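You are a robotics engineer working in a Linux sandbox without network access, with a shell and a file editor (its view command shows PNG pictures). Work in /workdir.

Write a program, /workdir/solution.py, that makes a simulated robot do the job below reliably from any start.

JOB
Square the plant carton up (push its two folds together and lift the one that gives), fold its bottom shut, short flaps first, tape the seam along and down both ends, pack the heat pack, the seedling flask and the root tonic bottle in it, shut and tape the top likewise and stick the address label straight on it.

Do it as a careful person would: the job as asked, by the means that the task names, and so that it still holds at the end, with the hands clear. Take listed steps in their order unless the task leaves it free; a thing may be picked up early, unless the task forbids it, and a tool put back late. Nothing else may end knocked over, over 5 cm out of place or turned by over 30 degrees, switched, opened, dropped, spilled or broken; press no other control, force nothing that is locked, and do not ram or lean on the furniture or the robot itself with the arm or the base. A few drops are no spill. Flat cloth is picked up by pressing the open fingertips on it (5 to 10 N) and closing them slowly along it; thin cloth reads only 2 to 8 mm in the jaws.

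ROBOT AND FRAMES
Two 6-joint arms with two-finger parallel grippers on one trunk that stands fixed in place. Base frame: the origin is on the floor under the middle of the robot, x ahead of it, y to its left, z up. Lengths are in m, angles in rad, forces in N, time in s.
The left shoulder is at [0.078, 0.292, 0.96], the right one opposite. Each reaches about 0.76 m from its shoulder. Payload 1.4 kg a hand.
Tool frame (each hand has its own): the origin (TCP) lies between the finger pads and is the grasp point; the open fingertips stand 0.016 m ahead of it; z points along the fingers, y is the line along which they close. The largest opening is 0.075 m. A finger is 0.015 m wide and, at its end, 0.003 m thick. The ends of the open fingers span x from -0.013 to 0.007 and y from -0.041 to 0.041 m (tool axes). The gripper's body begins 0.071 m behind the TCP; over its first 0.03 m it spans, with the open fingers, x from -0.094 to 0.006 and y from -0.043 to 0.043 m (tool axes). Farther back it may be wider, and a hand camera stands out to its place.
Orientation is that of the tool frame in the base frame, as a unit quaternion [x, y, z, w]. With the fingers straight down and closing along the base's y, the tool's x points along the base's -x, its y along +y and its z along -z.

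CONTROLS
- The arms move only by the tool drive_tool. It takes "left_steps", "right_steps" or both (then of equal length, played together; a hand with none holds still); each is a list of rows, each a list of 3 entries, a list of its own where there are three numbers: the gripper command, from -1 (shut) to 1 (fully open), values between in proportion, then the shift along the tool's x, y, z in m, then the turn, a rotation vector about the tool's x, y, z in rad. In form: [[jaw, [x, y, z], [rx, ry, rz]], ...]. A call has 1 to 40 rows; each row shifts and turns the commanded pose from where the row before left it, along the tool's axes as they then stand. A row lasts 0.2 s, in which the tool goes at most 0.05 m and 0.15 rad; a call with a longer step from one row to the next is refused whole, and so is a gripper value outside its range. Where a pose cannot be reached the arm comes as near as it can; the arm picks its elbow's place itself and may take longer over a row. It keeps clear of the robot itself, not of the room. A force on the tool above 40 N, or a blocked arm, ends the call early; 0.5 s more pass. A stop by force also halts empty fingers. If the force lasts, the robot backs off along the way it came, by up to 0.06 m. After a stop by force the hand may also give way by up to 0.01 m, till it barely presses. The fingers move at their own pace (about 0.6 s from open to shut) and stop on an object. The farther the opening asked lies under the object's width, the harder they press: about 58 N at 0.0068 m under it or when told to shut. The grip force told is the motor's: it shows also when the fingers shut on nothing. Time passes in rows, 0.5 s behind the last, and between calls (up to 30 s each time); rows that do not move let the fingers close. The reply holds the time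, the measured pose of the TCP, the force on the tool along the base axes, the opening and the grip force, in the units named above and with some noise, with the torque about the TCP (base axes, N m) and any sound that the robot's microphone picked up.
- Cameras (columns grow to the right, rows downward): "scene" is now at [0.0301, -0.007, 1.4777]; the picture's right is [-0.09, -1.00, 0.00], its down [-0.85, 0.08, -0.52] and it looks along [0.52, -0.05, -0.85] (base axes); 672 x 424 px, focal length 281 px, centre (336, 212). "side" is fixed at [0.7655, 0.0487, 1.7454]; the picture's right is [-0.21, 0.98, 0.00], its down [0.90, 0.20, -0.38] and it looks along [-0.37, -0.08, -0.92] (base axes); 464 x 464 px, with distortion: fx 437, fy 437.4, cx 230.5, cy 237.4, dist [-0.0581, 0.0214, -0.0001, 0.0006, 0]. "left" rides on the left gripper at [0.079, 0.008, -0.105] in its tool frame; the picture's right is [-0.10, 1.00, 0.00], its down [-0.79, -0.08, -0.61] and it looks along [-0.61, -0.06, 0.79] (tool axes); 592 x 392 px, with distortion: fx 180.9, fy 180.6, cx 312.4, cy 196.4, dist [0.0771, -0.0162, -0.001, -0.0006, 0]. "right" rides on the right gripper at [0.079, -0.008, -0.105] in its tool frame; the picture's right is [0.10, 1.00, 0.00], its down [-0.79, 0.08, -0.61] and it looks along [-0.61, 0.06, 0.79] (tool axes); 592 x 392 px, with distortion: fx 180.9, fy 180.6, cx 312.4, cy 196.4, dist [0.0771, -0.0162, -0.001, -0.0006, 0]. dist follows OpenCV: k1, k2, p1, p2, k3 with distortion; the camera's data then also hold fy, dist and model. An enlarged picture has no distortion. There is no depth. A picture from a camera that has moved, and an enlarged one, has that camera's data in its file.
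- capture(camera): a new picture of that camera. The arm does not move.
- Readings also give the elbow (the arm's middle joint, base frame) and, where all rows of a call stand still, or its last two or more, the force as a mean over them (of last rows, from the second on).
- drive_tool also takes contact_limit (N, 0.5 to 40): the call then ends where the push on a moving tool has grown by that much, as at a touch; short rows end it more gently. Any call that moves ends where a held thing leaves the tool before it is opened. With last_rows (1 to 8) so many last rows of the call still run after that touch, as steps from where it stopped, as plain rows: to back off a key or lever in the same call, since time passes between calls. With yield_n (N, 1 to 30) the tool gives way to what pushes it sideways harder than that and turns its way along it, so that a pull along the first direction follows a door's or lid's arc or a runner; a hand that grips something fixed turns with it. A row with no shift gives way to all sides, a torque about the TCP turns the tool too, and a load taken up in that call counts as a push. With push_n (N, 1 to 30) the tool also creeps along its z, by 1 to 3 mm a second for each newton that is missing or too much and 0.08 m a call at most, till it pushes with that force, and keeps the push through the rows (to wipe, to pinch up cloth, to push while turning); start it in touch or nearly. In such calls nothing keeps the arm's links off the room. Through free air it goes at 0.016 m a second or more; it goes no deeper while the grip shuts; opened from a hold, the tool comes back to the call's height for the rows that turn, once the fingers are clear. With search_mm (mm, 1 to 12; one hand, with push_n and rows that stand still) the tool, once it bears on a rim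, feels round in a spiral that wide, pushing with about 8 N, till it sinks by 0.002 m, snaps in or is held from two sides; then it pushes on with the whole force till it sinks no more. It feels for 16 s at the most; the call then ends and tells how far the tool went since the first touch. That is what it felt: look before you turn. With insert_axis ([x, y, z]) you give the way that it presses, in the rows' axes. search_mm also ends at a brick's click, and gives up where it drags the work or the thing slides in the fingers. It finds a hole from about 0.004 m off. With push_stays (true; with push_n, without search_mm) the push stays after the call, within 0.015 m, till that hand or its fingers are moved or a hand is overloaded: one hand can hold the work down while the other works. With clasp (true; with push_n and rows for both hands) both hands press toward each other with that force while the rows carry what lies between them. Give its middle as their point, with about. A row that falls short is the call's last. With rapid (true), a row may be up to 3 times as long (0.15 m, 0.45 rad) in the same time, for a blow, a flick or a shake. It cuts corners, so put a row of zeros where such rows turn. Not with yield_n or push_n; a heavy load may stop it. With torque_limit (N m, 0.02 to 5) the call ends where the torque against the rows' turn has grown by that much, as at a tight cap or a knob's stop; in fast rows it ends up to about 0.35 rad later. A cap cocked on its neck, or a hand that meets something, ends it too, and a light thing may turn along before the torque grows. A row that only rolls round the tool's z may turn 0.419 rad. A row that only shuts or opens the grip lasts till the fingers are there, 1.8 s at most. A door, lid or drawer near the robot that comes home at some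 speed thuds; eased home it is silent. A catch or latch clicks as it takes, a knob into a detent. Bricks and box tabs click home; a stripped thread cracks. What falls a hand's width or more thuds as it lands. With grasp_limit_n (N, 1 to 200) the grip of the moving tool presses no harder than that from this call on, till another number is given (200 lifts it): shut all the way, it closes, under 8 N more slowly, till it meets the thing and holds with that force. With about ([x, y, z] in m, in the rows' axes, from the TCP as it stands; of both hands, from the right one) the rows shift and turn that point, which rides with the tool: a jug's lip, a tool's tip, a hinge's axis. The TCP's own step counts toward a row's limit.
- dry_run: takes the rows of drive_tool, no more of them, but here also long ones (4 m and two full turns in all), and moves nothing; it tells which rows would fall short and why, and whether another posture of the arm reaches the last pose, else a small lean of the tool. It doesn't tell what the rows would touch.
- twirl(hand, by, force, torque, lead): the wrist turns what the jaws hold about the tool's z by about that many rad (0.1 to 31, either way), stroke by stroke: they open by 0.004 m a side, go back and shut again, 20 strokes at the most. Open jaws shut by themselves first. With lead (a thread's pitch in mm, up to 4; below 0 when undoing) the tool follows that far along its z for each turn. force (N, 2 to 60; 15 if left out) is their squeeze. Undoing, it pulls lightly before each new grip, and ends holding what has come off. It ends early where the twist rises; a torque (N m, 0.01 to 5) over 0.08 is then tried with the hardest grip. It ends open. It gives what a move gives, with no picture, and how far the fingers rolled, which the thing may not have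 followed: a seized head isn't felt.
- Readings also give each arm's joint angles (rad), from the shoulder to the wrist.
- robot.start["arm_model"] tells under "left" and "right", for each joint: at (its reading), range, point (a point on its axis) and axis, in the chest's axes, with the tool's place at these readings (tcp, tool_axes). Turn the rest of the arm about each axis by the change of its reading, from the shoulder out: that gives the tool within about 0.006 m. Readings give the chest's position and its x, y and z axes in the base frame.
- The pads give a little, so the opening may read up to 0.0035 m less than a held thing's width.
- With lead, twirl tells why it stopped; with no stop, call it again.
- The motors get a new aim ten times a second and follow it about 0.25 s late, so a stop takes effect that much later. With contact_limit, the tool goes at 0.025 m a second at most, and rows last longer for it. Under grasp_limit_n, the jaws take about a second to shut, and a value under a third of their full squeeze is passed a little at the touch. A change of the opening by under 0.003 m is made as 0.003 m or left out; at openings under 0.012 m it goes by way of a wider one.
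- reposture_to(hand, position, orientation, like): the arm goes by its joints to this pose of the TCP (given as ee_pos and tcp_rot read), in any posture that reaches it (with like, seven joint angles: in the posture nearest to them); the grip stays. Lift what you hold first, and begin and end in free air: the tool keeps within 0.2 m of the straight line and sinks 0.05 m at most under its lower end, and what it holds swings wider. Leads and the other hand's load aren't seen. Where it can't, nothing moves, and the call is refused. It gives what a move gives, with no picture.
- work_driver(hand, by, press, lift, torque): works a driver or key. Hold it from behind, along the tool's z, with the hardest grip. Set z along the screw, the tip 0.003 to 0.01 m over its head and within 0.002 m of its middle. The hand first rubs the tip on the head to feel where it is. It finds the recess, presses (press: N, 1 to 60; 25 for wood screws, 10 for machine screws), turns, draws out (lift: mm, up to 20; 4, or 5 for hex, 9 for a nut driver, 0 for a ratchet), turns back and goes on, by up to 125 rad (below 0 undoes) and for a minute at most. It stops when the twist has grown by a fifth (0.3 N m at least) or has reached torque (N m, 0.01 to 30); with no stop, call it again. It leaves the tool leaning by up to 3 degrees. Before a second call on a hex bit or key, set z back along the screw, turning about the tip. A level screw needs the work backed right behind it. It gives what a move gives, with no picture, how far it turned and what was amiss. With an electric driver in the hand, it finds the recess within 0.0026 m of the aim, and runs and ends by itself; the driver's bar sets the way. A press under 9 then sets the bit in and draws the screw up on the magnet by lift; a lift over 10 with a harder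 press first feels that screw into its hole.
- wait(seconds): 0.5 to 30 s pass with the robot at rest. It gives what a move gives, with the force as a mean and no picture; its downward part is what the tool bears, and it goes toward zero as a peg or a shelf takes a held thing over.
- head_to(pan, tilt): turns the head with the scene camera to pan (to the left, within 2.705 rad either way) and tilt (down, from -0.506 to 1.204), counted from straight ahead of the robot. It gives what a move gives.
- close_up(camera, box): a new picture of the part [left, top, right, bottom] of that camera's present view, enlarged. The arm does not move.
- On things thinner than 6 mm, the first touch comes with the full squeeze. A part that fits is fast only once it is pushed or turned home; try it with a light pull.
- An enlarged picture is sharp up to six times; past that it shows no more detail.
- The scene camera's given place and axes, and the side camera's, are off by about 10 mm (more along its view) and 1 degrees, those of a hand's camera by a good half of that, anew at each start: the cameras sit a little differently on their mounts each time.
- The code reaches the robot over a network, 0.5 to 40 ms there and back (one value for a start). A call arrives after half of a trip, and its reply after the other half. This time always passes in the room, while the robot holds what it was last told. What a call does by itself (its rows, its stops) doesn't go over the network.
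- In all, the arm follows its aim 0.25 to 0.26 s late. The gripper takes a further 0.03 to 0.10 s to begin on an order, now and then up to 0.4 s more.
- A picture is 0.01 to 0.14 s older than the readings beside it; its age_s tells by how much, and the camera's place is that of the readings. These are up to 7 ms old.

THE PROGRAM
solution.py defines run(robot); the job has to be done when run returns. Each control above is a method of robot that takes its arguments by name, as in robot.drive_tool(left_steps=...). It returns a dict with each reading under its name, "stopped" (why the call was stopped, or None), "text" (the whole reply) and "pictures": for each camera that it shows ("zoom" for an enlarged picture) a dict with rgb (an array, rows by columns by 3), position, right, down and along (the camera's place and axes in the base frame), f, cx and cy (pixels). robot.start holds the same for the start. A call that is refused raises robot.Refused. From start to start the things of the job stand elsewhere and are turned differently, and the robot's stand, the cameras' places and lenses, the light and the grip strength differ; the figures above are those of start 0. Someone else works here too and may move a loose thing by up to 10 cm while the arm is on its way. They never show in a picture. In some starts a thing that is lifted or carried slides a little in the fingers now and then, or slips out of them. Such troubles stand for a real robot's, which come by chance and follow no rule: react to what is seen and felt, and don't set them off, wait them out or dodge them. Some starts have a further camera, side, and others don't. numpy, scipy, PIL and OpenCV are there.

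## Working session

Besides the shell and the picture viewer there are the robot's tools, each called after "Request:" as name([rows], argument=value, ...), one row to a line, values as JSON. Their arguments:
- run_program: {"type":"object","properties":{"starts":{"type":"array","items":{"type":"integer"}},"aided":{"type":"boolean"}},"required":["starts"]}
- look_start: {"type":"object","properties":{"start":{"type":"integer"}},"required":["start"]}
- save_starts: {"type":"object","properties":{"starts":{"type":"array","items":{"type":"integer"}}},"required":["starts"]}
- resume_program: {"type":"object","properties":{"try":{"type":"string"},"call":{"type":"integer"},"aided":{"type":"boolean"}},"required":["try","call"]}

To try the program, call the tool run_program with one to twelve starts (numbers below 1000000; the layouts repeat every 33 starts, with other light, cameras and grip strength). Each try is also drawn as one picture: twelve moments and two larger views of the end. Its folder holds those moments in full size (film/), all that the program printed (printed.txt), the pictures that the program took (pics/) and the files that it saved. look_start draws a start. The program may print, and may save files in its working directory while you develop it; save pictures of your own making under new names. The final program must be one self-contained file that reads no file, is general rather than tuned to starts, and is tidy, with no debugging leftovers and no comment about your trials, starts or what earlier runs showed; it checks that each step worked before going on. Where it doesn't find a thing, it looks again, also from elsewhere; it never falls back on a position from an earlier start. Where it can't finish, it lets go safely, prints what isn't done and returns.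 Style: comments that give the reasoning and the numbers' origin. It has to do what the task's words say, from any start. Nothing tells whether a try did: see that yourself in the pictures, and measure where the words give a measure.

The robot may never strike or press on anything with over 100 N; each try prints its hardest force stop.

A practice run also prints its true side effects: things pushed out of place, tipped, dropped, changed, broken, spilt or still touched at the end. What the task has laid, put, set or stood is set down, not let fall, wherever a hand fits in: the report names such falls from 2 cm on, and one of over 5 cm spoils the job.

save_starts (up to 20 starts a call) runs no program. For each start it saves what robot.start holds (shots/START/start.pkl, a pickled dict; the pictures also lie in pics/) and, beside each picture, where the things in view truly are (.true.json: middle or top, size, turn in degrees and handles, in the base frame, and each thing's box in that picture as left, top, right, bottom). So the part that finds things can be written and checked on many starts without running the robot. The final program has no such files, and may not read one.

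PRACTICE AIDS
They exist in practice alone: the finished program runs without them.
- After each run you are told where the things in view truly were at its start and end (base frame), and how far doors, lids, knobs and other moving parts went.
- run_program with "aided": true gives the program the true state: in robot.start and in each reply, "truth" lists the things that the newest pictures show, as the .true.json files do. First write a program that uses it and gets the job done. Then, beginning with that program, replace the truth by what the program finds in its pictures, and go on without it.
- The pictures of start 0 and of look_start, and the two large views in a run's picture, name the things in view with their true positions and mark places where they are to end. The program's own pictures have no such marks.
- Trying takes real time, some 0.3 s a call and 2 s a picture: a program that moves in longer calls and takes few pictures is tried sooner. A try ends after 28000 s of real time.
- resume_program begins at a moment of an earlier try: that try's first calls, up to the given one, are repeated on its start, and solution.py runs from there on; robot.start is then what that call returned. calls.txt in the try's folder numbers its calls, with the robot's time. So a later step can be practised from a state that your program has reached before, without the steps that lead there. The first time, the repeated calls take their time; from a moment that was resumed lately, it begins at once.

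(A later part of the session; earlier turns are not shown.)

```bash
cd /workdir && cat src/h_square.py src/f_carton.py
```

```text
# ------------------------------------------------------------ squaring it up

FLAT_ANGLE = rad(2)
ENTRY_X = 0.374         # from here on the left wrist clears the platform with the fingers as low as 33 degrees
OVERBEND = rad(137)     # as far as the walls go
TIP_MIDDLE = vec(0.002, 0, TIP)
OUTER_TIP = vec(0.002, -MAX_OPENING / 2, TIP)       # the tip of the right hand's right finger
UPPER_EDGE = vec(0.002, 0.003, TIP)                 # of the shut fingertips
LOWER_EDGE = vec(0.002, -0.003, TIP)
PIN = 18
SET_TIME = 6            # s that a crease is held bent, for it takes its set slowly
DEBUG = None
LEANS = np.radians((35, 27, 20, 12))                # the more the lifting finger leans, the less it needs friction


def rest_angle(bent):
    """Where the walls come to rest after they were bent this far."""
    return bent - rad(44) - rad(11) * math.cos(bent - rad(44))


def lifting_pose(C, angle, lean, pitch, off=0.0, x=-0.11):
    """The right hand with its outer finger against the right fold, as the right wall stands at this angle.

    The fold rests on the pad at first, the tip just under it; later the tip bears on the wall's face.
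    """
    s = min(1.0, angle / rad(50))
    reach = 0.148 + off - (0.005 * math.tan(lean)) * (1 - s) - 0.008 * s
    lean += s * (LEANS[0] - lean)
    point = (x, -0.035 - reach * math.cos(angle) - 0.003 * math.sin(angle), 0.002 + reach * math.sin(angle) * (1 - 0.2 * (1 - s)))
    return tip_pose(apply(C, point), C[:3, :3] @ rot(EY, -pitch + s * (pitch - 0.2)) @ rot(EX, lean) @ frame(-UP, EY), OUTER_TIP)


class Squaring(Looking):
    """The steps that turn the flat carton into a square tube."""

    def set_carton(self, carton):
        self.carton = carton
        self.things["carton"] = carton.hull()

    def see_carton(self, guess=None, shear=False):
        """Find the carton near where it should be, or failing that farther off. Returns how far off it was."""
        guess = guess or self.carton
        for far in (False, True):
            view = self.eyes.close(guess.plates().reshape(-1, 3), margin=0.45 if far else 0.2)
            hidden = self.hiding()
            if guess.T[2, 2] > 0.9:     # what is packed in it or stuck on it is no card
                hidden = np.vstack([hidden, vec(*(guess.T[:3, 3] + RIM * UP), 0.04)])
            carton, fill = fit_carton(view, hidden, guess, shear, far)
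            off = np.abs(carton.plates() - guess.plates()).max()
            note("carton", far, carton.T[:3, 3], math.degrees(carton.angle), "fill %.3f off %.4f" % (fill, off))
            if fill > 0.8 and (far or off < 0.04):
                self.set_carton(carton)
                return off
        raise Failed("the carton is not to be seen")

    def flat_goal(self, now):
        """Where the flat carton leaves room for both hands, with a free way there."""
        others = [t for name, t in self.things.items() if name not in ("carton", *ITEMS)]
        prints = [t.footprint() for name, t in self.things.items() if name in ("feeder", "gun")]
        far = max(self.table_edge + 0.395, corners(flat_pose(*now), FLAT_HALF)[:, 0].max())
        hand = hand_balls(MAX_OPENING)

        def gaps(place):
            return vec(*(Thing(flat_pose(*place), (*FLAT_HALF, 1.0)).gap(balls) for balls in prints))

        need = np.minimum(gaps(now), 0.012)

        def cost(goal):
            way = np.array([gaps(now + s * (goal - now)) for s in (0.25, 0.5, 0.75, 1.0)])
            C = flat_pose(*goal)
            room = clearance(placed_balls(lifting_pose(C, 0.0, LEANS[-1], 0.6, 0.012), hand), others)
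            return -(0.08 * abs(goal[2] - 0.05) + 0.05 * np.linalg.norm(goal[:2] - now[:2]) + 0.1 * abs(goal[1])
                     + 5 * max(0, ENTRY_X - (goal[0] - FLAT_HALF[0] * math.cos(goal[2])))
                     + 5 * max(0, corners(C, FLAT_HALF)[:, 0].max() - far) + 0.3 * max(0, goal[0] - 0.515)
                     + 5 * np.maximum(need - way.min(0), 0).sum() + 2 * max(0, 0.01 - room) + 0.3 * max(0, 0.035 - room))

        steps = [(0.02, 0, 0), (0, 0.02, 0), (0, 0, 0.1), (0, 0.02, 0.1), (0, 0.02, -0.1), (0.02, 0, 0.1), (0.02, 0, -0.1)]
        return max((climb(cost, (max(now[0], 0.505), now[1], yaw), steps, 4) for yaw in (0.05, now[2])), key=lambda r: r[1])[0]

    def slide_flat(self, goal):
        """Both hands press their shut fingertips on the flat carton and draw it along."""
        now, left, right = self.carton.as_flat(), self.rig.left, self.rig.right
        way = line(now, flat_pose(*goal), 0.012, 0.05)
        holds = {}
        for arm, y in ((left, 0.135), (right, -0.025)):
            arm.jaw, arm.push_at = SHUT, TIP_MIDDLE
            point = vec(-0.07, y, FLAT_TOP - 0.003 * (arm is left))
            R = rot(UP, -0.55 * SIDE[arm.hand]) @ rot(EY, -0.4) @ frame(-UP, EY)
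            holds[arm] = [tip_pose(apply(C, point), R) for C in [now] + way]
            self.travel(arm, shifted(holds[arm][0], 0.06 * UP))
        if self.see_carton() > 0.015:
            return
        self.rig.move_both(holds[left][0], holds[right][0], step=0.02)
        self.rig.move_both(holds[left][0], holds[right][0], pushes=(-6 * UP, -6 * UP))
        drag = 2 * unit(way[-1][:3, 3] - now[:3, 3]) - 6 * UP
        self.rig.play({arm: path[1:] for arm, path in holds.items()}, {arm: [drag] * len(way) for arm in holds})
        self.rig.move_both(left.aim, right.aim)
        self.rig.move_both(shifted(left.aim, 0.06 * UP), shifted(right.aim, 0.06 * UP))
        self.set_carton(lying(way[-1], FLAT_ANGLE))

    def lay_flat_carton(self):
        for _ in range(3):
            self.park()
            now = see_flat(self.eyes)[0]
            if now is None:
                raise Failed("the flat carton is not to be seen")
            self.set_carton(lying(flat_pose(*now), FLAT_ANGLE))
            goal = self.flat_goal(now)
            note("flat", now, goal)
            if np.all(np.abs(goal - now) < (0.006, 0.015, 0.08)):
                return
            self.slide_flat(goal)
        self.park()
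        self.see_carton()

    def opening_holds(self, C):
        """The left hand's axes, as low as may be, and the right hand's lean and pitch, all with room to work."""
        left, right = self.rig.arms
        lifts = [(lean, pitch) for lean in LEANS for pitch in (0.2, 0.4, 0.6)]
        rooms = [self.gap(right, lifting_pose(C, 0.0, *lift, 0.012), ("table", "carton", "arm"), MAX_OPENING) for lift in lifts]
        lifts = [lift for lift, room in zip(lifts, rooms) if room >= min(max(rooms), 0.008)]
        for pitch in np.radians(np.arange(32, 60, 2)):
            for heading in (-0.2, -0.1, 0.0, 0.1, 0.2):
                R = rot(UP, heading) @ rot(EY, pitch) @ frame(EX, UP)
                T = tip_pose(apply(C, (-FLAT_HALF[0] - 0.006, 0, 0.005)), R, UPPER_EDGE)
                if self.gap(left, T, ("table", "carton", "arm"), 0.0) > 0.008:
                    beside = self.balls(left, shifted(T, 0.02 * C[:3, 0]), 0.0)
                    for lift in lifts:
                        if all(balls_gap(self.balls(right, lifting_pose(C, rad(a), *lift), MAX_OPENING), beside) > 0.002
                               for a in (0, 15, 30, 50, 90, 135)):
                            return R, lift
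        raise Failed("the hands find no room at the flat carton")

    def pin_lower_layer(self, R):
        """Work the left fingertips in between the two layers and press the lower one on the table.

        Without that the stiff creases keep the carton flat, and it would rise as one with the lifted fold.
        """
        left, right = self.rig.arms
        C = self.carton.as_flat()
        X, Y = C[:3, 0], C[:3, 1]
        left.jaw, right.jaw = SHUT, OPEN
        left.push_at, right.push_at = UPPER_EDGE, TIP_MIDDLE

        def tips(depth, z, y=0.0):
            return tip_pose(apply(C, (depth - FLAT_HALF[0], y, z)), R, UPPER_EDGE)

        steady = max((tip_pose(apply(C, (0.0, -0.02, FLAT_TOP)), rot(UP, heading) @ rot(EY, -lean) @ frame(-UP, EY))
                      for heading in (1.3, 1.1, 0.9) for lean in (0.55, 0.7)),
                     key=lambda T: min(right.margin(shifted(T, 0.05 * UP)), 0.15))
        self.travel(left, tips(-0.006, 0.05))
        self.travel(right, shifted(steady, 0.05 * UP))
        if self.see_carton() > 0.006:
            return False
        right.move(steady, step=0.02)
        right.move(steady, push=-22 * UP - 4 * X)
        left.move(tips(-0.006, 0.012), step=0.015)
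        left.settle(0.0007)
        left.move(tips(-0.006, 0.0055), step=0.003)
        left.settle(0.0007)
        before = right.read()[:3, 3]
        left.move(tips(0.005, 0.008), step=0.002, push=3 * X)
        for depth, y in ((0.010, 0.02), (0.015, -0.02), (0.019, 0.02), (0.021, -0.01)):     # sawing eases the friction
            left.move(tips(depth, 0.011, y), step=0.008, push=5 * X + UP + 2 * np.sign(y) * Y)
        left.move(tips(0.021, 0.0085, 0.0), push=4 * X)
        note("entered", apply(inv(C) @ left.read(), UPPER_EDGE), "slid", right.read()[:3, 3] - before)
        left.push_at = LOWER_EDGE
        left.move(left.read(), push=-PIN * UP)
        note("pinned", apply(inv(C) @ left.read(), left.push_at))
        right.move(right.aim)
        right.move_by(0.05 * UP)
        return True

    def lift_fold(self, C, lift):
        right = self.rig.right
        right.push_at = OUTER_TIP
        beside = lifting_pose(C, 0.0, *lift, 0.01)
        self.travel(right, shifted(beside, 0.09 * UP))
        right.move(shifted(beside, 0.01 * UP))
        right.settle()
        right.move(beside, step=0.004)
        right.move(lifting_pose(C, 0.0, *lift), step=0.003, push=6 * C[:3, 1])

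    def bend_walls(self, C, lift, start, end):
        """Turn the right wall from start to end, follow it back as it springs, and take both hands off."""
        (left, right), Y = self.rig.arms, C[:3, 1]
        angles = np.linspace(start, end, math.ceil((end - start) / rad(3)) + 1)[1:]
        # The creases yield at about 3 N across the wall; a squeeze keeps the fold from slipping off the pad.
        self.rig.play({right: [lifting_pose(C, a, *lift) for a in angles]},
                      {right: [3 * (UP * math.cos(a) + Y * math.sin(a)) + 6 * Y * max(0, math.cos(a)) ** 4 for a in angles]})
        self.rig.call("wait", seconds=SET_TIME)
        if DEBUG: DEBUG("bent")
        rest = rest_angle(end)
        right.move(*(lifting_pose(C, a, *lift) for a in np.linspace(end, rest + rad(5), 11)))
        right.move(shifted(right.aim, -0.04 * Y), shifted(right.aim, -0.06 * Y + 0.05 * UP), step=0.015)
        left.move(left.aim)
        out = -FLAT_HALF[0] - 0.008 - apply(inv(C) @ left.aim, LOWER_EDGE)[0]
        left.move(shifted(left.aim, 0.012 * UP), shifted(left.aim, 0.03 * UP + out * C[:3, 0]), step=0.015)
        self.set_carton(lying(C, rest))

    def overbend(self):
        """Pin the floor of the half-open tube and bend the walls on past square, as far as they spring back."""
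        (left, right), C, angle = self.rig.arms, self.carton.as_flat(), self.carton.angle
        X, Y, end = C[:3, 0], C[:3, 1], OVERBEND
        angles = np.linspace(angle, end, 4)
        pins = [tip_pose(apply(C, (x, y, BOARD)), rot(UP, heading) @ rot(EY, pitch) @ frame(EX, UP), LOWER_EDGE)
                for x in (-0.10, -0.11) for y in (0.07, 0.09, 0.11) for pitch in np.radians((34, 42, 50)) for heading in (0, -0.3, 0.3)]
        lifts = [(lean, pitch, 0.0, x) for x in (-0.01, -0.04, -0.08) for lean in LEANS[:2] for pitch in (0.2, 0.5)]
        i, k, room = self.best_ways({left: [[T] * 4 for T in pins], right: [[lifting_pose(C, a, *lift) for a in angles] for lift in lifts]},
                                    [lying(C, a) for a in angles], {left: 0.0, right: MAX_OPENING}, 0.012)
        note("overbend", math.degrees(end), i, k, room)
        left.jaw, right.jaw, left.push_at, right.push_at = SHUT, OPEN, LOWER_EDGE, OUTER_TIP
        beside = shifted(lifting_pose(C, angle, *lifts[k]), -0.02 * Y)
        self.travel(right, shifted(beside, 0.04 * UP - 0.02 * Y))
        self.travel(left, shifted(pins[i], 0.035 * UP - 0.04 * X))
        left.move(shifted(pins[i], 0.014 * UP - 0.03 * X), shifted(pins[i], 0.014 * UP), pins[i], step=0.015)
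        left.move(left.aim, push=-14 * UP)
        right.move(beside, step=0.015)
        self.bend_walls(C, lifts[k], angle, end)

    def square_up(self):
        for _ in range(5):
            if self.carton.angle > rad(25):
                break
            self.lay_flat_carton()
            R, lift = self.opening_holds(self.carton.as_flat())
            if self.pin_lower_layer(R):
                self.see_carton()
                self.lift_fold(self.carton.as_flat(), lift)
                self.bend_walls(self.carton.as_flat(), lift, 0.0, rad(97))
            self.park(self.rig.right, self.rig.left)
            self.see_carton(shear=True)
        else:
            raise Failed("the carton does not open")
        for _ in range(5):
            self.overbend()
            self.park(self.rig.right, self.rig.left)
            self.see_carton(shear=True)
            if self.carton.angle > rad(86):
                return
        raise Failed("the carton does not stay square")


# ---------------------------------------------------------------- the carton

END, SIDE_WALL, RIM = LENGTH / 2 + BOARD, WIDTH / 2 + BOARD, HEIGHT / 2 + BOARD / 2     # outer half sizes when shut
TOP, BOTTOM = 1, -1
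FRONT, RIGHT, BACK, LEFT = range(4)
LYING = np.column_stack([EY, UP, EX])       # the carton's axes as it lies at first, its bottom toward the robot


class Carton:
    """Four walls hinged into a loop, with a flap at each end of each.

    T is its middle: x along the long walls, y from the front wall to the back wall, z toward the top flaps.
    angle is 0 when flat and a right angle when square; flaps[end] holds how far each flap is folded in.
    """

    def __init__(self, R, xy, angle=math.pi / 2, flaps=None):
        self.angle = angle
        self.flaps = {TOP: np.zeros(4), BOTTOM: np.zeros(4)} if flaps is None else {e: f.copy() for e, f in flaps.items()}
        self.T = pose((*xy[:2], 0.0), R)
        self.T[2, 3] = TABLE - self.plates()[..., 2].min()

    def hinges(self):
        """The four creases between the walls, from the left fold round by the front wall."""
        rise = WIDTH / 2 * vec(-math.cos(self.angle), math.sin(self.angle), 0)
        return np.array([s * LENGTH / 2 * EX + r * rise for s, r in ((1, -1), (-1, -1), (-1, 1), (1, 1))])

    def plates(self):
        """The eight corners of each wall and flap."""
        hinges, out = self.hinges(), []
        for i in range(4):
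            a, b = hinges[i], hinges[(i + 1) % 4]
            along = unit(b - a)
            normal = vec(-along[1], along[0], 0)
            short = BOARD * (i % 2)                     # the short flaps hinge one board lower, and are longer
            ends = np.array([a, b]) + BOARD / 2 * normal
            out.append((ends, -(HEIGHT / 2 - short) * UP, (HEIGHT - 2 * short) * UP, normal))
            for end in (TOP, BOTTOM):
                c, s = math.cos(self.flaps[end][i]), math.sin(self.flaps[end][i])
                out.append((ends + 0.003 * np.array([along, -along]), end * (HEIGHT / 2 - short) * UP,
                            (FLAP + short) * (end * c * UP - s * normal), c * normal + end * s * UP))
        ends, start, reach, normal = (np.array(a) for a in zip(*out))
        corner = (ends[:, :, None, None] + start[:, None, None, None] + vec(0, 1)[:, None, None] * reach[:, None, None, None]
                  + vec(-1, 1)[:, None] * BOARD / 2 * normal[:, None, None, None])
        return apply(self.T, corner.reshape(12, 8, 3))

    def gaps(self, balls, but=None):
        """Each ball's distance from the nearest wall or flap, leaving out the flap but (its wall and end)."""
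        plates = self.plates()
        if but is not None:
            plates = np.delete(plates, 3 * but[0] + (1 if but[1] == TOP else 2), 0)
        axes = np.stack([plates[:, i] - plates[:, 0] for i in (4, 2, 1)], 1)
        size = np.linalg.norm(axes, axis=2)
        p = np.einsum("pij,pbj->pbi", axes / size[..., None], balls[:, :3] - plates.mean(1)[:, None])
        return np.linalg.norm(np.maximum(np.abs(p) - size[:, None] / 2, 0), axis=2).min(0) - balls[:, 3]

    def upper_end(self):
        return TOP if self.T[2, 2] > 0 else BOTTOM

    def moved(self, T):
        """The same carton with its middle at T, on the table or not."""
        other = copy.copy(self)
        other.T = T
        return other

    def changed(self, shift=(0, 0), turn=0.0, angle=0.0):
        return Carton(rot(UP, turn) @ self.T[:3, :3], self.T[:2, 3] + shift, self.angle + angle, self.flaps)

    def hull(self):
        p = apply(inv(self.T), self.plates().reshape(-1, 3))
        return Thing(self.T @ pose((p.max(0) + p.min(0)) / 2), (p.max(0) - p.min(0)) / 2)

    def as_flat(self):
        """While it lies on its front wall: the frame that it would have if it fell flat."""
        R = self.T[:3, :3] @ LYING.T
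        p = apply(self.T, self.hinges()[0]) - FLAT_HALF[1] * R[:, 1]
        return pose((*p[:2], TABLE), R)


def lying(C, angle):
    """The carton opened by angle from its flat place C."""
    return Carton(C[:3, :3] @ LYING, apply(C, (0, WIDTH / 2 * (1 - math.cos(angle)), 0)), angle)


def covered(view, balls, margin):
    """The pixels that these balls may hide."""
    mask = np.zeros(view.rgb.shape[:2], np.uint8)
    depth = apply(inv(view.T), balls[:, :3])[:, 2]
    for uv, d, r in zip(view.project(balls[:, :3]), depth, balls[:, 3]):
        if d > 0.02 and np.abs(uv).max() < 5000:
            cv2.circle(mask, (int(uv[0]), int(uv[1])), int(view.f[0] * (r + margin) / d), 1, -1)
    return mask > 0


def card_evidence(view, arms):
    """1 where the picture shows card, lit or shaded, -1 where not, and 0 where an arm may hide it."""
    h, s, v = hsv_of(view.rgb)
    card = np.clip((s - 0.33) / 0.1, -1, 1)
    card = np.minimum(card, np.clip((16 - np.abs(h - 31)) / 4, -1, 1))
    card = np.minimum(card, np.clip((v - 0.05) / 0.03, -1, 1))
    card[(s > 0.76) & (v > 0.4)] = -1       # the heat pack's orange
    card[covered(view, arms, 0.03) & (card < 0)] = 0
    return card


def outline(view, plates, shrink=1):
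    mask = np.zeros((int(view.size[1]) // shrink, int(view.size[0]) // shrink), np.uint8)
    for uv in view.project(plates):
        points = np.round(((uv + 0.5) / shrink - 0.5) * 16).astype(np.int32)
        cv2.fillConvexPoly(mask, cv2.convexHull(points), 1, cv2.LINE_8, 4)
    return mask


def climb(score, x, steps, rounds):
    """Pattern search: try each step both ways, then halve the steps."""
    x, steps = np.array(x, float), np.array(steps, float)
    best = score(x)
    for _ in range(rounds):
        for _ in range(12):
            before = best
            for step in steps:
                for sign in (1, -1):
                    value = score(x + sign * step)
                    if value > best:
                        x, best = x + sign * step, value
                        break
            if best == before:
                break
        steps = steps / 2
    return x, best


def fit_carton(view, hidden, guess, shear=False, far=False):
    """The carton whose outline covers most card, and the share of that outline that shows card."""
    evidence = card_evidence(view, hidden)

    def made(x):
        return guess.changed(x[:2], x[2], x[3])

    def scorer(shrink):
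        small = cv2.resize(evidence, None, fx=1 / shrink, fy=1 / shrink, interpolation=cv2.INTER_AREA)
        return lambda x: float(small[:int(view.size[1]) // shrink, :int(view.size[0]) // shrink]
                               [outline(view, made(x).plates(), shrink) > 0].sum())

    along = guess.T[:2, 0]
    steps = [(0.01, 0, 0, 0), (0, 0.01, 0, 0), (0, 0, 0.08, 0)]
    if shear:       # either long wall may be the one that is best seen
        steps += [(0, 0, 0, 0.1), (*(0.0075 * along), 0, 0.1), (*(-0.0075 * along), 0, 0.1)]
    starts = [np.zeros(4)]
    if far:
        starts += [vec(a, b, 0, 0) for a in (-0.07, 0, 0.07) for b in (-0.07, 0, 0.07) if a or b]
    coarse = scorer(1 if far else 2)
    x = max((climb(coarse, x, steps, 2) for x in starts), key=lambda r: r[1])[0]
    carton = made(climb(scorer(1), x, np.array(steps) / 4, 3)[0])
    seen = evidence[(outline(view, carton.plates()) > 0) & (evidence != 0)]
    return carton, (np.mean(seen > 0) if len(seen) > 300 else 0.0)
```

```bash
cd /workdir && cat src/i_turn.py src/j_fold.py
```

```text
# ------------------------------------------------------- turning the carton over

CLASP = 7               # N from each side: ten times what the carton's weight needs
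CLASP_OPENINGS = (0.05, 0.035)          # on the end walls and on the long walls
LEVEL = 0.19            # sine of the fingers' slope: steeper than 15 degrees, their tips slide on an upright wall
TIP_CORNER = {1: vec(0.007, 0, TIP), -1: vec(-0.0065, 0, TIP)}       # on the camera's side and on the other; the pads grip there


def level_frame(carton, axis=0):
    """At the carton's middle: y along this one of its axes, to the robot's left; z up."""
    u = unit(carton.T[:3, axis] * (1, 1, 0))
    u *= np.sign(u[1])
    return pose(carton.T[:3, 3], np.column_stack([np.cross(u, UP), u, UP]))


def heading_of(carton, axis=0):
    return math.atan2(*level_frame(carton, axis)[1::-1, 1])


def carton_way(carton, axis, xy, count, heading=math.pi / 2):
    """The carton on its way up, a quarter turn over about this axis, and down at its new place with the axis toward heading."""
    F, lift, way = level_frame(carton, axis), 0.02, []
    for s in np.linspace(0, 1, count):
        R = rot(UP, min(1, 2 * s) * (heading - heading_of(carton, axis))) @ rot(F[:3, 1], s ** 1.5 * math.pi / 2)
        way.append(Carton(R @ carton.T[:3, :3], F[:2, 3] + s * (np.asarray(xy) - F[:2, 3]), carton.angle, carton.flaps))
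    top = max(c.T[2, 3] for c in way) + lift
    heights = np.interp(np.linspace(0, 1, count), (0, 0.4, 0.75, 1), (way[0].T[2, 3] + lift, top, top, way[-1].T[2, 3] + lift))
    return [carton] + [c.moved(shifted(c.T, max(z - c.T[2, 3], lift) * UP)) for c, z in zip(way, heights)] + [way[-1]]


def clasp_way(hand, cartons, axis, pitch, x, z, inward, camera_in):
    """The hand's poses with both fingertips on the wall that faces along the axis, for each of these cartons.

    The hand swivels about the line between its fingertips, to point at least that far inward and to stay near level.
    """
    s, first, way = SIDE[hand], inv(cartons[0].T) @ level_frame(cartons[0], axis), []
    for c in cartons:
        T = c.T @ first
        slope = abs((T[:3, :3] @ rot(EY, pitch))[2, 0])
        a = max(inward, math.acos(LEVEL / max(slope, LEVEL)))
        way.append(T @ tip_pose(vec(x, s * (END, SIDE_WALL)[axis], z),
                                rot(EY, pitch) @ rot(UP, -s * a) @ frame(EX, -s * camera_in * UP), TIP_CORNER[camera_in]))
    return way


def clasp_holds(axis):
    """For each spot on the two walls, the holds there. Both hands must press at the same spot, or the carton spins.

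    The two fingertips stand along the wall's length where they can: that keeps the soft tube from shearing.
    """
    if axis == 1:
        return [[(rad(pitch), -0.075, 0.028, rad(inward), camera_in) for camera_in in (-1, 1) for inward in (55, 50) for pitch in (20, 15, 10, 25)]]
    return [[(rad(pitch), x, z, rad(inward), camera_in) for camera_in in (-1, 1) for inward in (60, 70, 80, 50)
             for pitch in (0, 15, -15, -30, -45) if abs(x) + 0.026 * math.sin(rad(abs(pitch))) < 0.048]
            for x, z in ((-0.03, 0.04), (-0.02, 0.025), (-0.038, 0.05))]


class Turning(Squaring):
    """The carton is carried and turned between both hands, as it is too wide for one and too light to grip hard."""

    def plan_turn(self, axis, xy, heading=math.pi / 2):
        states, best = carton_way(self.carton, axis, xy, 5, heading), (-1.0, None)
        for holds in clasp_holds(axis):
            i, k, room = self.best_ways({arm: [clasp_way(arm.hand, states, axis, *hold) for hold in holds] for arm in self.rig.arms},
                                        states, dict.fromkeys(self.rig.arms, CLASP_OPENINGS[axis]), 0.015)
            note("carry", i, k, room)
            if room > best[0]:
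                best = (room, (holds[i], holds[k]))
            if room > 0.012:
                break
        return best

    def turn_carton(self, axis, xy, holds, heading=math.pi / 2):
        arms, way = self.rig.arms, carton_way(self.carton, axis, xy, 25, heading)
        paths = {arm: clasp_way(arm.hand, way, axis, *hold) for arm, hold in zip(arms, holds)}
        outward = {arm: [SIDE[arm.hand] * level_frame(c, axis)[:3, 1] for c in way] for arm in arms}

        def go(steps, force, away=0.0):
            return self.rig.play({arm: [shifted(paths[arm][i], away * outward[arm][i]) for i in steps] for arm in arms},
                                 {arm: [-force * outward[arm][i] for i in steps] for arm in arms})

        for arm, hold in zip(arms, holds):
            arm.jaw, arm.push_at = jaw_for(CLASP_OPENINGS[axis]), TIP_CORNER[hold[-1]]
            self.travel(arm, shifted(paths[arm][0], 0.015 * outward[arm][0] + 0.02 * UP))
        go([0, 0], 0, 0.008)
        for arm in arms:
            arm.settle(0.002)
        go([0, 0], 0)
        go([0, 0], CLASP)
        if DEBUG: DEBUG("clasped")
        go(range(14), CLASP)
        if DEBUG: DEBUG("mid")
        go(range(14, len(way) - 1), CLASP)
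        if DEBUG: DEBUG("turned")
        self.rig.move_both(*(shifted(paths[arm][-1], -0.002 * UP) for arm in arms), step=0.005, pushes=[arm.push for arm in arms])
        go([-1, -1], 0)
        go([-1, -1], 0, 0.02)
        self.set_carton(way[-1])


# ---------------------------------------------------------- folding the flaps

SHORT_FLAPS, LONG_FLAPS = (RIGHT, LEFT), (FRONT, BACK)


def with_flaps(carton, flaps, angle):
    """The carton with these of its upper flaps folded in by angle."""
    other = copy.copy(carton)
    other.flaps = {end: f.copy() for end, f in carton.flaps.items()}
    other.flaps[carton.upper_end()][list(flaps)] = angle
    return other


def slid(carton, xy, heading, count):
    """The standing carton on its way to xy and this heading, the first state left out."""
    shift, turn = np.asarray(xy) - carton.T[:2, 3], wrap(2 * (heading - heading_of(carton))) / 2
    return [carton.changed(s * shift, s * turn) for s in np.arange(1, count + 1) / count]


def flap_frame(carton, flap):
    """At the middle of an upper flap's crease: x toward the middle of the carton, z up."""
    hinges = apply(carton.T, carton.hinges())
    a, b = hinges[flap], hinges[(flap + 1) % 4]
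    inward = unit(np.cross(b - a, UP))
    inward *= np.sign(inward @ (carton.T[:3, 3] - a))
    return pose((a + b) / 2 - BOARD / 2 * inward + (HEIGHT / 2 - BOARD * (flap % 2)) * UP,
                np.column_stack([inward, np.cross(UP, inward), UP]))


def flap_grips(depth, flap):
    """Tool poses in a flap's frame that pinch it this far under its edge, the fingers coming from above or from one end."""
    return [pose((0, -side * along, FLAP - depth), pointing(side * math.pi / 2, rad(slope), roll))
            for along, slopes in ((0, (60, 45, 80)), (0.05, (60, 45, 80, 30)), (0.095, (45, 30, 22, 15)))
            for slope in slopes for side in (-1, 1) for roll in (math.pi, 0) if along < 0.06 or flap in LONG_FLAPS]


def creasing_pose(hand, carton, lean, inward, up):
    """Fingers down astride a short wall, their middle this far inward and up from its rim; the hand leans back by lean."""
    s = SIDE[hand]
    return level_frame(carton) @ tip_pose(vec(-0.015, s * (END - BOARD / 2 - inward), HEIGHT / 2 - BOARD + up),
                                          rot(EY, -lean) @ rot(EX, -s * rad(8)) @ frame(-UP, EY))


class Folding(Turning):
    """The flaps are worked so that the forces cancel, for the light carton slides or tips under a newton."""

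    def plan_pinch(self, flap, states, depth):
        """The room, the arm and its poses for holding this flap through these states of the carton, the last upright."""
        end, crease = states[-1].upper_end(), inv(states[-1].T) @ flap_frame(states[-1], flap)
        frames = [c.T @ crease @ pose(R=rot(EY, c.flaps[end][flap])) for c in states]
        ways, best = [[F @ grip for F in frames] for grip in flap_grips(depth, flap)], (-1.0,)
        free = self.carton_room(states[2::2]) + 0.005
        for arm in self.rig.arms:
            i, room = self.best_ways({arm: [[way[0] @ pose((0, 0, -0.03))] + way[::4] for way in ways]},
                                     states[:1] + states[::4], {arm: BOARD}, pinched=(flap, end))
            note("pinch", flap, arm.hand, i, room)
            best = max(best, (min(room, free), arm, ways[i]), key=lambda b: b[0])
        return best

    def pinch_flap(self, arm, T):
        arm.jaw, arm.push_at = jaw_for(0.04), np.zeros(3)
        self.park(self.other(arm))
        self.travel(arm, T @ pose((0, 0, -0.05)))
        arm.move(T)
        arm.settle(0.002)
        note("pinch", arm.grip(jaw_for(0.0015), 10))

    def leave_flap(self, arm, carton, opening=0.04):
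        """Let go, and draw the whole hand clear of the carton, which stands like this now."""
        arm.grip(jaw_for(opening))
        self.set_carton(carton)
        way = [arm.aim @ pose((0, 0, -0.04))]
        while self.things["carton"].gap(self.balls(arm, way[-1])) < 0.02 and len(way) < 6:
            way.append(lean_in(arm, shifted(way[-1], 0.02 * UP)))
        arm.move(*way, step=0.02)

    def slide_carton(self, xy, heading):
        """Slide and turn the standing carton by one of its upright flaps."""
        states = [self.carton] + slid(self.carton, xy, heading, 12)
        room, arm, way = max((self.plan_pinch(flap, states, 0.012) for flap in LONG_FLAPS), key=lambda b: b[0])
        self.pinch_flap(arm, way[0])
        self.rig.play({arm: through(arm.aim, way[1:], 0.012, 0.06)})
        arm.settle(0.002)
        self.leave_flap(arm, states[-1])

    def right_carton(self, xy, heading):
        """From standing on an end wall: tip it over by the uppermost flap and let it down on its bottom.

        The flap bends along, which spares the wrist a third of the turn.
        """
        carton, flap = self.carton, RIGHT if self.carton.T[2, 0] < 0 else LEFT
        axis, states = level_frame(carton, 1)[:3, 1], []
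        for s in np.linspace(0, 1, 17):
            R = rot(UP, s * s * wrap(heading + math.pi / 2 - heading_of(carton, 1))) @ rot(axis, s * math.pi / 2)
            states.append(Carton(R @ carton.T[:3, :3], carton.T[:2, 3] + s * (np.asarray(xy) - carton.T[:2, 3]), carton.angle, carton.flaps))
            states[-1].flaps[TOP][flap] = rad(24) * s
        room, arm, way = self.plan_pinch(flap, states, 0.02)
        self.pinch_flap(arm, way[0])
        self.rig.play({arm: way[1:9]})
        if DEBUG: DEBUG("half")
        self.rig.play({arm: through(arm.aim, way[9:], 0.015)})
        if DEBUG: DEBUG("down")
        self.leave_flap(arm, with_flaps(states[-1], [flap], 0.0))

    def crease_long_flap(self, flap, places, goal=None):
        """Pinch the flap and roll it about its crease, pressing down so that the carton does not roll along.

        That is done at the first of these places that leaves the wrist room; then the carton is slid on to its goal.
        """
        best = (-1.0,)
        for place in places:
            states = [self.carton] + slid(self.carton, *place, 8)
            states += [with_flaps(states[-1], [flap], rad(a)) for a in (*np.linspace(6, 73, 12), 65, 57, 49, 42)]
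            states += slid(states[-1], *(goal or place), 8)
            best = max(best, (*self.plan_pinch(flap, states, 0.015), states), key=lambda b: b[0])
            note("crease", place, best[0])
            if best[0] > 0.011:
                break
        room, arm, way, states = best
        self.pinch_flap(arm, way[0])
        arm.move(*way[1:9], step=0.012, turn=0.06)
        arm.move(arm.aim, push=-3 * UP)
        self.rig.play({arm: way[9:21]}, {arm: arm.push})
        self.rig.call("wait", seconds=SET_TIME)
        if DEBUG: DEBUG("bent")
        arm.move(*way[21:25])
        arm.move(*way[25:], step=0.012, turn=0.06)
        arm.settle(0.002, 2)
        if DEBUG: DEBUG("back")
        self.leave_flap(arm, states[-1], 0.02)

    def crease_long_flaps(self, xy, heading):
        near, far = sorted(LONG_FLAPS, key=lambda flap: flap_frame(self.carton, flap)[0, 3])
        here = self.carton.T[:2, 3]
        self.crease_long_flap(far, [(here + d, rad(a)) for d in (vec(0, 0), vec(-0.02, 0)) for a in (90, 100, 80)])
        self.park()
        self.see_carton()
        self.crease_long_flap(near, [(vec(x, xy[1]), rad(a)) for x in (xy[0], xy[0] + 0.02, xy[0] + 0.04) for a in (60, 52, 68)], (xy, heading))

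    def fold_short_flaps(self):
        """Fold both short flaps in, and pinch each against its wall so that it stays down."""
        arms, wide, narrow = self.rig.arms, 0.05, 0.018
        way = ((-0.045, 0.04), (wide / 2 - 0.006, 0.04), (wide / 2 - 0.006, -0.035), (narrow / 2 - 0.006, -0.035))
        leans = {arm: next((lean for lean in np.radians((17, 22, 27)) if
                            min(arm.margin(creasing_pose(arm.hand, self.carton, lean, *p)) for p in way) > 0.08), rad(32)) for arm in arms}

        def go(step, gap, force=0.0, pace=0.01):
            for arm in arms:
                arm.jaw = jaw_for(gap)
            self.rig.move_both(*(creasing_pose(arm.hand, self.carton, leans[arm], *way[step]) for arm in arms), step=pace,
                               pushes=[-force * UP] * 2)

        for arm in arms:
            arm.jaw, arm.push_at = jaw_for(wide), TIP_MIDDLE
            self.travel(arm, creasing_pose(arm.hand, self.carton, leans[arm], *way[0]))
            arm.settle(0.002)
        go(1, wide)
        go(2, wide, 2)
        go(3, narrow, 1, 0.006)
        self.rig.call("wait", seconds=SET_TIME)
        if DEBUG: DEBUG("pinched")
        go(2, wide)
        go(1, wide, pace=0.02)
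        self.set_carton(with_flaps(self.carton, SHORT_FLAPS, math.pi / 2))
```

```bash
cd /workdir && cat src/k_tape.py src/l_pack.py
```

```text
# --------------------------------------------------------------------- taping
# The gun's frame lies in its handle: x toward the roller, y toward the side of the roll, z along the roll's axis.
# It lays tape toward its -y, and the blade behind the roller bites when the handle is leant far back.

ROLLER, ROLLER_RADIUS = vec(0.236, -0.033, 0), 0.012
GUN_WEIGHT, GUN_MIDDLE = 4.0, vec(0.115, 0.015, 0)
HANDLE_WIDTH = 0.022
FINGER_EDGE = vec(0.005, 0, TIP)        # where sloping fingers touch a level face
# The tape takes from about 4.5 N on and drags with 1 N. Card slides at a quarter of its load, between hand and
# top alike, so the hand that holds the carton presses with as much as it can without counting as blocked.
WALL_PUSH, TOP_PUSH, DRAG, HOLD_PUSH = 5.7, 8.0, 1.1, 15.0
TAB = 0.055                             # how far the roller goes down each end
FIRST_LEAN, LAST_LEAN = rad(8), rad(-52)
# The wrist cannot roll far enough to hold the gun upright in the grip in which it can take it from its place,
# so the gun is laid down crosswise and taken again with the hand turned round.
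WORK_GRIP = pose((0.04, 0, -0.004), frame(-UP, -EY))
CARRYING_GRIPS = [pose(WORK_GRIP[:3, 3], rot(EY, -rad(lean)) @ frame(-UP, EY)) for lean in (0, 8, 16, 24, 32, 40)]
GUN_BALLS = np.array([(x, 0, 0, 0.017) for x in np.linspace(-0.045, 0.075, 6)] + [(*ROLL, 0.03)]
                     + [(*(ROLL + vec(0.044 * math.cos(a), 0.044 * math.sin(a), z)), 0.011)
                        for a in np.arange(14) * math.pi / 7 for z in (-0.018, 0.018)]
                     + [(x, y, z, 0.012) for x, y in (ROLLER[:2], (0.215, -0.018), (0.19, -0.02), (0.195, 0.005)) for z in (-0.016, 0.016)])


def seam_frame(carton):
    """At the middle of the shut upper face: x along the seam, away from the robot, z up."""
    s = unit(carton.T[:3, 0] * (1, 1, 0))
    s *= np.sign(s[0] + s[1])
    return pose(carton.T[:3, 3] + RIM * UP, np.column_stack([s, np.cross(UP, s), UP]))


def gun_pose(x, z, lean, y=0.0):
    """In the seam's frame: the tool that has the roller's middle at (x, y, z) and the handle leant back by lean."""
    R = rot(EY, -lean) @ np.column_stack([-UP, -EX, EY])
    return pose(vec(x, y, z) - R @ ROLLER, R) @ WORK_GRIP


def hold_pose(x, heading, slope, z=0.0):
    """In the seam's frame: the open right hand with a fingertip on each long flap."""
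    return tip_pose(vec(x, 0, z), pointing(rad(heading), rad(slope), math.pi), FINGER_EDGE)


class Taping(Folding):
    """The left hand works the gun while the right hand holds the flaps down."""

    def take_gun(self, grip):
        arm = self.rig.left
        arm.jaw = OPEN
        T = self.reach_for("gun", arm, lambda: (lean_in(arm, shifted(self.places["gun"] @ grip, 0.08 * UP)), self.places["gun"] @ grip))
        arm.move(shifted(T, 0.035 * UP))
        arm.settle()
        arm.move(T, step=0.012)
        arm.settle()
        self.pick_up(arm, "gun", grip, HANDLE_WIDTH, 200)
        if self.gun_home is None:
            self.gun_home = self.taken[0]
        self.held["left"] = placed_balls(inv(grip), GUN_BALLS)
        arm.weight, arm.weight_at, arm.push_at = GUN_WEIGHT, apply(inv(grip), GUN_MIDDLE), apply(inv(grip), ROLLER)
        arm.move_by(0.04 * UP)
        arm.move(lean_in(arm, shifted(T, 0.12 * UP)))

    def lay_gun(self, G, grip):
        arm = self.rig.left
        self.travel(arm, lean_in(arm, shifted(G @ grip, 0.12 * UP)))
        arm.move(shifted(G @ grip, 0.04 * UP), shifted(G @ grip, 0.02 * UP))
        arm.settle(0.002)
        arm.move(G @ grip, step=0.005)
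        arm.load, arm.weight = None, 0.0
        arm.move(arm.aim)
        arm.grip(OPEN)
        self.held["left"] = np.zeros((0, 4))
        arm.move(shifted(G @ grip, 0.035 * UP), lean_in(arm, shifted(G @ grip, 0.08 * UP)))
        self.put("gun", G)

    def carry_gun(self, G):
        """Lay the gun at G, with the fingers as upright as the reach allows."""
        arm = self.rig.left
        grip = max(CARRYING_GRIPS, key=lambda grip: min(0.12, *(arm.margin(shifted(P @ grip, 0.04 * UP)) for P in (G, self.places["gun"]))))
        self.take_gun(grip)
        self.lay_gun(G, grip)

    def crosswise(self):
        """A place for the gun on the free front of the bench, square to the arm and far to the left."""
        arm, others, best = self.rig.left, [t for name, t in self.things.items() if name != "gun"], (-1.0, None)
        for x in self.table_edge + vec(-0.02, 0.005, 0.03, 0.055, 0.08):
            for y in self.bench_edge + np.arange(0.04, 0.22, 0.02):
                R = rot(UP, math.atan2(y + 0.09 - BASE_Y, x - 0.09 - BASE_X) - rad(95))
                G = pose(vec(x, y, FRAME_Z["gun"]) - R @ ROLL, R)
                room = min(clearance(placed_balls(G, GUN_BALLS), others),
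                           *(self.gap(arm, shifted(G @ grip, z * UP), ("arm", "gun", "table"), MAX_OPENING)
                             for grip in (WORK_GRIP, CARRYING_GRIPS[0]) for z in (0, 0.04)))
                best = max(best, (min(room, 0.015) + 0.03 * (y - x), G), key=lambda b: b[0])
        return best[1]

    def roller(self):
        """Where the roller's middle is in the seam's frame."""
        arm = self.rig.left
        return apply(inv(self.seam) @ arm.read(), arm.push_at)

    def steer(self, x, z, lean, along, up, step=0.005):
        """Take the roller to (x, z) with this push, and keep it over the seam. Returns where it got to."""
        self.rig.left.move(self.seam @ gun_pose(x, z, lean, self.across), step=step, turn=0.07,
                           push=self.seam[:3, :3] @ vec(along, 0, up))
        self.sounds += self.rig.reply.get("heard") or ""
        at = self.roller()
        self.across = np.clip(self.across - 0.6 * at[1], -0.015, 0.015)
        note("steer", vec(x, z, lean, along, up), at, self.rig.reply.get("heard"))
        return at

    def shut_long_flaps(self):
        """Catch both sprung flaps from above, then swing the arm aside to make room for the gun."""
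        arm, S = self.rig.right, self.seam
        arm.jaw, arm.push_at = OPEN, FINGER_EDGE
        self.travel(arm, S @ hold_pose(0.04, 10, 45, 0.09))
        arm.move(S @ hold_pose(0.04, 10, 45, 0.06))
        arm.settle()
        arm.move(S @ hold_pose(0.04, 10, 45, 0.042), step=0.006)
        for z, force in ((0.03, 7), (0.015, 11), (0.0, 14)):
            arm.move(S @ hold_pose(0.04, 10, 45, z), step=0.005, push=-force * UP)
        self.rig.call("wait", seconds=SET_TIME)
        self.set_carton(with_flaps(self.carton, LONG_FLAPS, math.pi / 2))
        arm.move(S @ hold_pose(0.04, 60, 28), turn=0.06, push=-11 * UP)
        arm.move(arm.aim, push=-HOLD_PUSH * UP)

    def lift_hold(self):
        arm = self.rig.right
        arm.move(arm.aim, push=-4 * UP)
        arm.move_by(0.05 * UP, step=0.01)

    def tape_first_end(self):
        """Up the near wall and round its edge. The soft arm would spring past the edge, so the push is eased there."""
        r, lean = ROLLER_RADIUS, FIRST_LEAN
        self.across, self.sounds = 0.0, ""
        self.travel(self.rig.left, self.seam @ gun_pose(-END - r - 0.025, -TAB, lean))
        self.rig.left.settle()
        self.steer(-END - r, -TAB, lean, 0, 0)
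        wall = self.steer(-END - r, -TAB, lean, 2, 0)[0]
        self.steer(wall, -TAB, lean, 4, 0)
        self.steer(wall, -TAB, lean, WALL_PUSH, DRAG / 2)
        for z in (-0.04, -0.022, -0.008):
            at = self.steer(wall, z, lean, WALL_PUSH, DRAG)
        wall = self.steer(wall, z, lean, 2, DRAG)[0]
        while self.steer(wall, z := z + 0.004, lean, 2, DRAG)[0] < wall + 0.008 and z < 0.03:
            pass
        edge = wall + r - 0.004        # the grip gives
        for x in edge + np.arange(0.012, 0.03, 0.004):
            if self.steer(x, r, lean, DRAG / 2, -1)[0] > edge + 0.01:
                break
        for force in (4, TOP_PUSH):
            self.steer(x, r, lean, DRAG / 2, -force)
        self.steer(edge + 0.045, r, lean, DRAG / 2, -TOP_PUSH)
        return edge

    def tape_top(self, edge):
        r = ROLLER_RADIUS
        self.lift_hold()
        self.park(self.rig.right)
        for s in np.arange(1, 6) / 5:
            self.steer(edge + 0.04 + s * (2 * END - 0.07), r, FIRST_LEAN + s * (LAST_LEAN - FIRST_LEAN), DRAG / 2, -TOP_PUSH, 0.008)
        arm, T = self.rig.right, self.seam @ hold_pose(-0.04, 20, 45)
        self.travel(arm, shifted(T, 0.03 * UP))
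        arm.settle(0.002)
        arm.move(T, step=0.008, push=-3 * UP)
        arm.move(T, push=-9 * UP)
        arm.move(T, push=-HOLD_PUSH * UP)

    def tape_last_end(self, edge):
        r, lean, x = ROLLER_RADIUS, LAST_LEAN, edge - 0.014
        self.steer(x, r, lean, DRAG / 2, -TOP_PUSH)
        top = self.steer(x, r, lean, DRAG / 2, -2.5)[2]
        while self.steer(x := x + 0.004, top, lean, DRAG / 2, -2.5)[2] > top - 0.009 and x < edge + 0.03:
            pass
        for z in np.arange(-0.012, -0.03, -0.004):
            if self.steer(edge + r, z, lean, -1, -DRAG / 2)[2] < -0.01:
                break
        wall = self.steer(edge + r, z, lean, -3, -DRAG / 2)[0]
        for z in (z, -0.035, -TAB):
            self.steer(wall, z, lean, -WALL_PUSH, -DRAG / 2)
        self.steer(wall, -TAB, lean, 0, 0)
        self.steer(wall + 0.02, -TAB + 0.01, rad(-42), 0, 0)
        self.steer(wall + 0.025, 0.06, rad(-25), 0, 0, 0.012)

    def tape_seam(self):
        self.seam = seam_frame(self.carton)
        self.shut_long_flaps()
        edge = self.tape_first_end()
        self.tape_top(edge)
        self.tape_last_end(edge + 2 * END)
        self.lift_hold()
        self.park(self.rig.right)


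# -------------------------------------------------------------------- packing
# Hand and camera together are 0.2 m long, and the carton 0.22 m. To reach its floor with the heat pack, the hand
# goes in lengthwise. Flask and bottle are tall enough for the camera to stay outside, over a long flap; they stand
# at mid-length, where the short flaps pass them by as they are creased.

ITEM_GRIP = 12          # N
PACKING_HEADING = rad(-37)      # of the carton's length: straight away from the left shoulder


def item_grip(name, slope, back, depth):
    """In the item's frame: the fingertips this far back from its middle and under its top."""
    return tip_pose(vec(-back, 0, HALF[name][2] - depth), pointing(0, rad(slope), math.pi), TIP_MIDDLE)


def width_at(name, grip):
    """The item's width in this grip: the bottle is narrower at its cap."""
    return 0.023 if name == "bottle" and grip is PACKING[name][0] else 2 * HALF[name][1]


# For each item: the grip, and the item's place in a frame on the carton's floor.
PACKING = {"heat pack": (item_grip("heat pack", 72, 0.02, 0.015), pose((0.058, -0.02, 0.018), rot(EX, rad(-8)))),
           "flask": (item_grip("flask", 93, 0, 0.016), pose((-0.002, 0.038, 0.040), rot(UP, rad(-90)))),
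           "bottle": (item_grip("bottle", 90, 0, 0.013), pose((-0.011, -0.04, 0.043), rot(UP, rad(90))))}


class Packing(Taping):
    """The left hand puts the items in from above; those that stand too far off for that are fetched nearer first."""

    def floor(self):
        return shifted(level_frame(self.carton, 1), (TABLE + BOARD - self.carton.T[2, 3]) * UP)

    def room_at(self, arm, T, opening=MAX_OPENING):
        """The room at T and on the way up from it. The fingers alone may come close to the table."""
        if arm.margin(T) < 0.04:
            return -1.0
        body = self.balls(arm, T, opening)[len(self.held[arm.hand]) + FINGER_BALLS:]
        return min((body[:, 2] - body[:, 3]).min() - TABLE,
                   *(self.gap(arm, P, ("table", "arm"), opening) for P in (T, self.above(arm, T, 0.03), self.above(arm, T, 0.06))))

    def above(self, arm, T, height):
        return lean_in(arm, shifted(T, height * UP))

    def plan_take(self, name, grips, skews=(0,)):
        """The room, the tool's pose and the grip for taking this item; of equal ones, the first grip."""
        arm, I, best = self.rig.left, self.things[name].T, (-1.0, None, None)
        turns = np.arange(0, 360, 12) if self.things[name].is_round else np.add.outer(skews, (0, 180)).ravel()
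        for grip in grips:
            for turn in np.radians(turns):
                T = I @ pose(R=rot(UP, turn)) @ grip
                P = lean_in(arm, T)
                tilt = apart(P, T)[1]
                if tilt < rad(7):
                    best = max(best, (min(self.room_at(arm, P), 0.008) + 0.001 * min(arm.margin(P), 0.5) - 0.01 * tilt, P, grip), key=lambda b: b[0])
            if best[0] > 0.008:
                break
        return best

    def take(self, name, T, grip):
        arm, held = self.rig.left, inv(self.places[name]) @ T
        arm.jaw, arm.push_at = OPEN, TIP_MIDDLE
        T = self.reach_for(name, arm, lambda: (self.above(arm, self.places[name] @ held, 0.08), self.places[name] @ held))
        arm.move(self.above(arm, T, 0.03))
        arm.settle(0.002)
        arm.move(T, step=0.012)
        arm.settle()
        self.pick_up(arm, name, grip, width_at(name, grip), ITEM_GRIP)
        self.held["left"] = placed_balls(inv(grip), shape_of(name, pose()).shell())
        arm.move(self.above(arm, T, 0.03), self.above(arm, T, 0.06), step=0.015)

    def set_down(self, name, I, grip, height):
        """Lower the item from this height to its place I, let go of it with little play, and rise again."""
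        arm = self.rig.left
        way = [lean_in(arm, shifted(I @ grip, h * UP), I[:3, 3] + h * UP) for h in np.linspace(height, 0, 7)]
        self.travel(arm, way[0])
        arm.move(way[1])
        arm.settle(0.002)
        if DEBUG: DEBUG("over")
        arm.move(*way[2:], step=0.012)
        arm.settle(0.002, 2)
        arm.move_by(-0.002 * UP)
        if DEBUG: DEBUG("in")
        arm.load = None
        arm.grip(jaw_for(arm.opening() + 0.011))
        self.held["left"] = np.zeros((0, 4))
        arm.move(*way[-2::-1], step=0.02)
        self.put(name, flat_pose(*I[:2, 3], math.atan2(I[1, 0], I[0, 0]), FRAME_Z[name]))

    def plan_fetch(self, name):
        grips = [item_grip(name, slope, back, depth) for slope in (70, 60, 50, 42, 35, 28) for back, depth in
                 (((0, 0.03), (0, 0.042)) if self.things[name].is_round else ((0.02, 0.016), (0, 0.016), (-0.02, 0.016)))]
        return self.plan_take(name, grips, (0, -12, 12))

    def free_spot(self, name, grip, stored):
        """A spot far to the left, where this grip can set the item down, and the packing grip can take it and those stored."""
        arm, best = self.rig.left, (-1.0, None)
        others = [t for other, t in self.things.items() if other != name]
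        hands = [self.balls(arm, self.plan_take(other, [PACKING[other][0]])[1], MAX_OPENING) for other in stored]
        for y in self.bench_edge - np.arange(0.035, 0.2, 0.02):
            for x in np.arange(self.table_edge + 0.04, 0.6, 0.02):
                I = pose((x, y, FRAME_Z[name]), rot(UP, math.atan2(y - BASE_Y, x - BASE_X)))
                item, worth = shape_of(name, I), 0.1 * y - 0.02 * abs(x - (0.55 if name == "heat pack" else 0.3))
                room = min(0.015, arm.margin(I @ PACKING[name][0]) / 8 + 0.005, arm.margin(I @ grip) / 8)
                if room + worth > best[0]:
                    room = min(room, clearance(item.shell(), others) - 0.005, *map(item.gap, hands),
                               *(self.gap(arm, lean_in(arm, I @ g), ("table", "arm", name), MAX_OPENING) for g in (grip, PACKING[name][0])))
                    best = max(best, (room + worth, I, room), key=lambda b: b[0])
        note("spot", name, best[1][:2, 3], best[2])
        return best[1]

    def drag_heat_pack(self):
        """Where it lies too far off and crosswise for the jaws, draw it nearer under the shut fingertips."""
        arm, I, best = self.rig.left, self.places["heat pack"], (-1.0, None)
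        others = [t for name, t in self.things.items() if name != "heat pack"]
        shell, goal = self.things["heat pack"].shell(), vec(0.52, self.bench_edge - 0.08, I[2, 3])
        need = min(0.01, clearance(shell, others) - 0.002)
        point = max((apply(I, (s * 0.025, 0, HALF["heat pack"][2])) for s in (-1, 1)), key=lambda p: p[1] - p[0])
        heading = math.atan2(point[1] - BASE_Y, point[0] - BASE_X)
        for d in (length * vec(math.cos(a), math.sin(a), 0) for a in np.radians(np.arange(60, 270, 15)) for length in (0.05, 0.1, 0.15, 0.2)):
            gain = np.linalg.norm(I[:3, 3] - goal) - np.linalg.norm(I[:3, 3] + d - goal)
            if gain > best[0] and all(clearance(shell + (*(s * d), 0), others) > need for s in (0.25, 0.5, 0.75, 1)):
                for slope, roll in ((slope, roll) for slope in (55, 45, 38, 30) for roll in (180, 120, -120)):
                    T = tip_pose(point, pointing(heading, rad(slope), rad(roll)))
                    if min(self.gap(arm, shifted(T, s), ("arm", "heat pack"), 0.0) for s in (0.03 * UP, *np.linspace(0 * d, d, 6))) > 0.004:
                        best = (gain, T, d)
                        break
        note("drag", best[0], best[-1])
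        if best[0] < 0.04:
            return False
        held, d = inv(I) @ best[1], best[2]
        arm.jaw, arm.push_at = SHUT, TIP_MIDDLE
        T = self.reach_for("heat pack", arm, lambda: (self.above(arm, self.places["heat pack"] @ held, 0.06), self.places["heat pack"] @ held))
        arm.move(shifted(T, 0.015 * UP))
        arm.settle(0.002)
        arm.move(T, step=0.008)
        arm.move(T, push=-3 * UP)
        arm.move_by(d, step=0.01, push=-3 * UP + 1.5 * unit(d))
        arm.move(arm.aim)
        self.put("heat pack", shifted(self.places["heat pack"], d))
        arm.move_by(0.03 * UP)
        return True

    def clear_table(self, edge):
        """See that the items stand to the left of edge, out of the carton's way, and near enough for the packing grip."""
        for _ in range(12):
            loose = [name for name in ITEMS if name in self.places]
            stored = [name for name in loose if self.things[name].rim()[:, 1].min() > edge
                      and self.plan_take(name, [PACKING[name][0]])[0] > 0.004]
            plans = {name: self.plan_fetch(name) for name in loose if name not in stored}
            if not plans:
                return True
            name = max(plans, key=lambda name: round(plans[name][0], 3) + 0.001 * self.places[name][1, 3])
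            room, T, grip = plans[name]
            note("fetch", name, room)
            if room > 0.002:
                I = self.free_spot(name, grip, stored)
                self.take(name, T, grip)
                self.set_down(name, I, grip, 0.06)
            elif not ("heat pack" in plans and self.drag_heat_pack()):
                break
            self.look_round()
        return False

    def pack(self, name):
        grip, place = PACKING[name]
        self.take(name, self.plan_take(name, [grip])[1], grip)
        self.set_down(name, self.floor() @ place, grip, 0.21)
        self.lifted(name)
```

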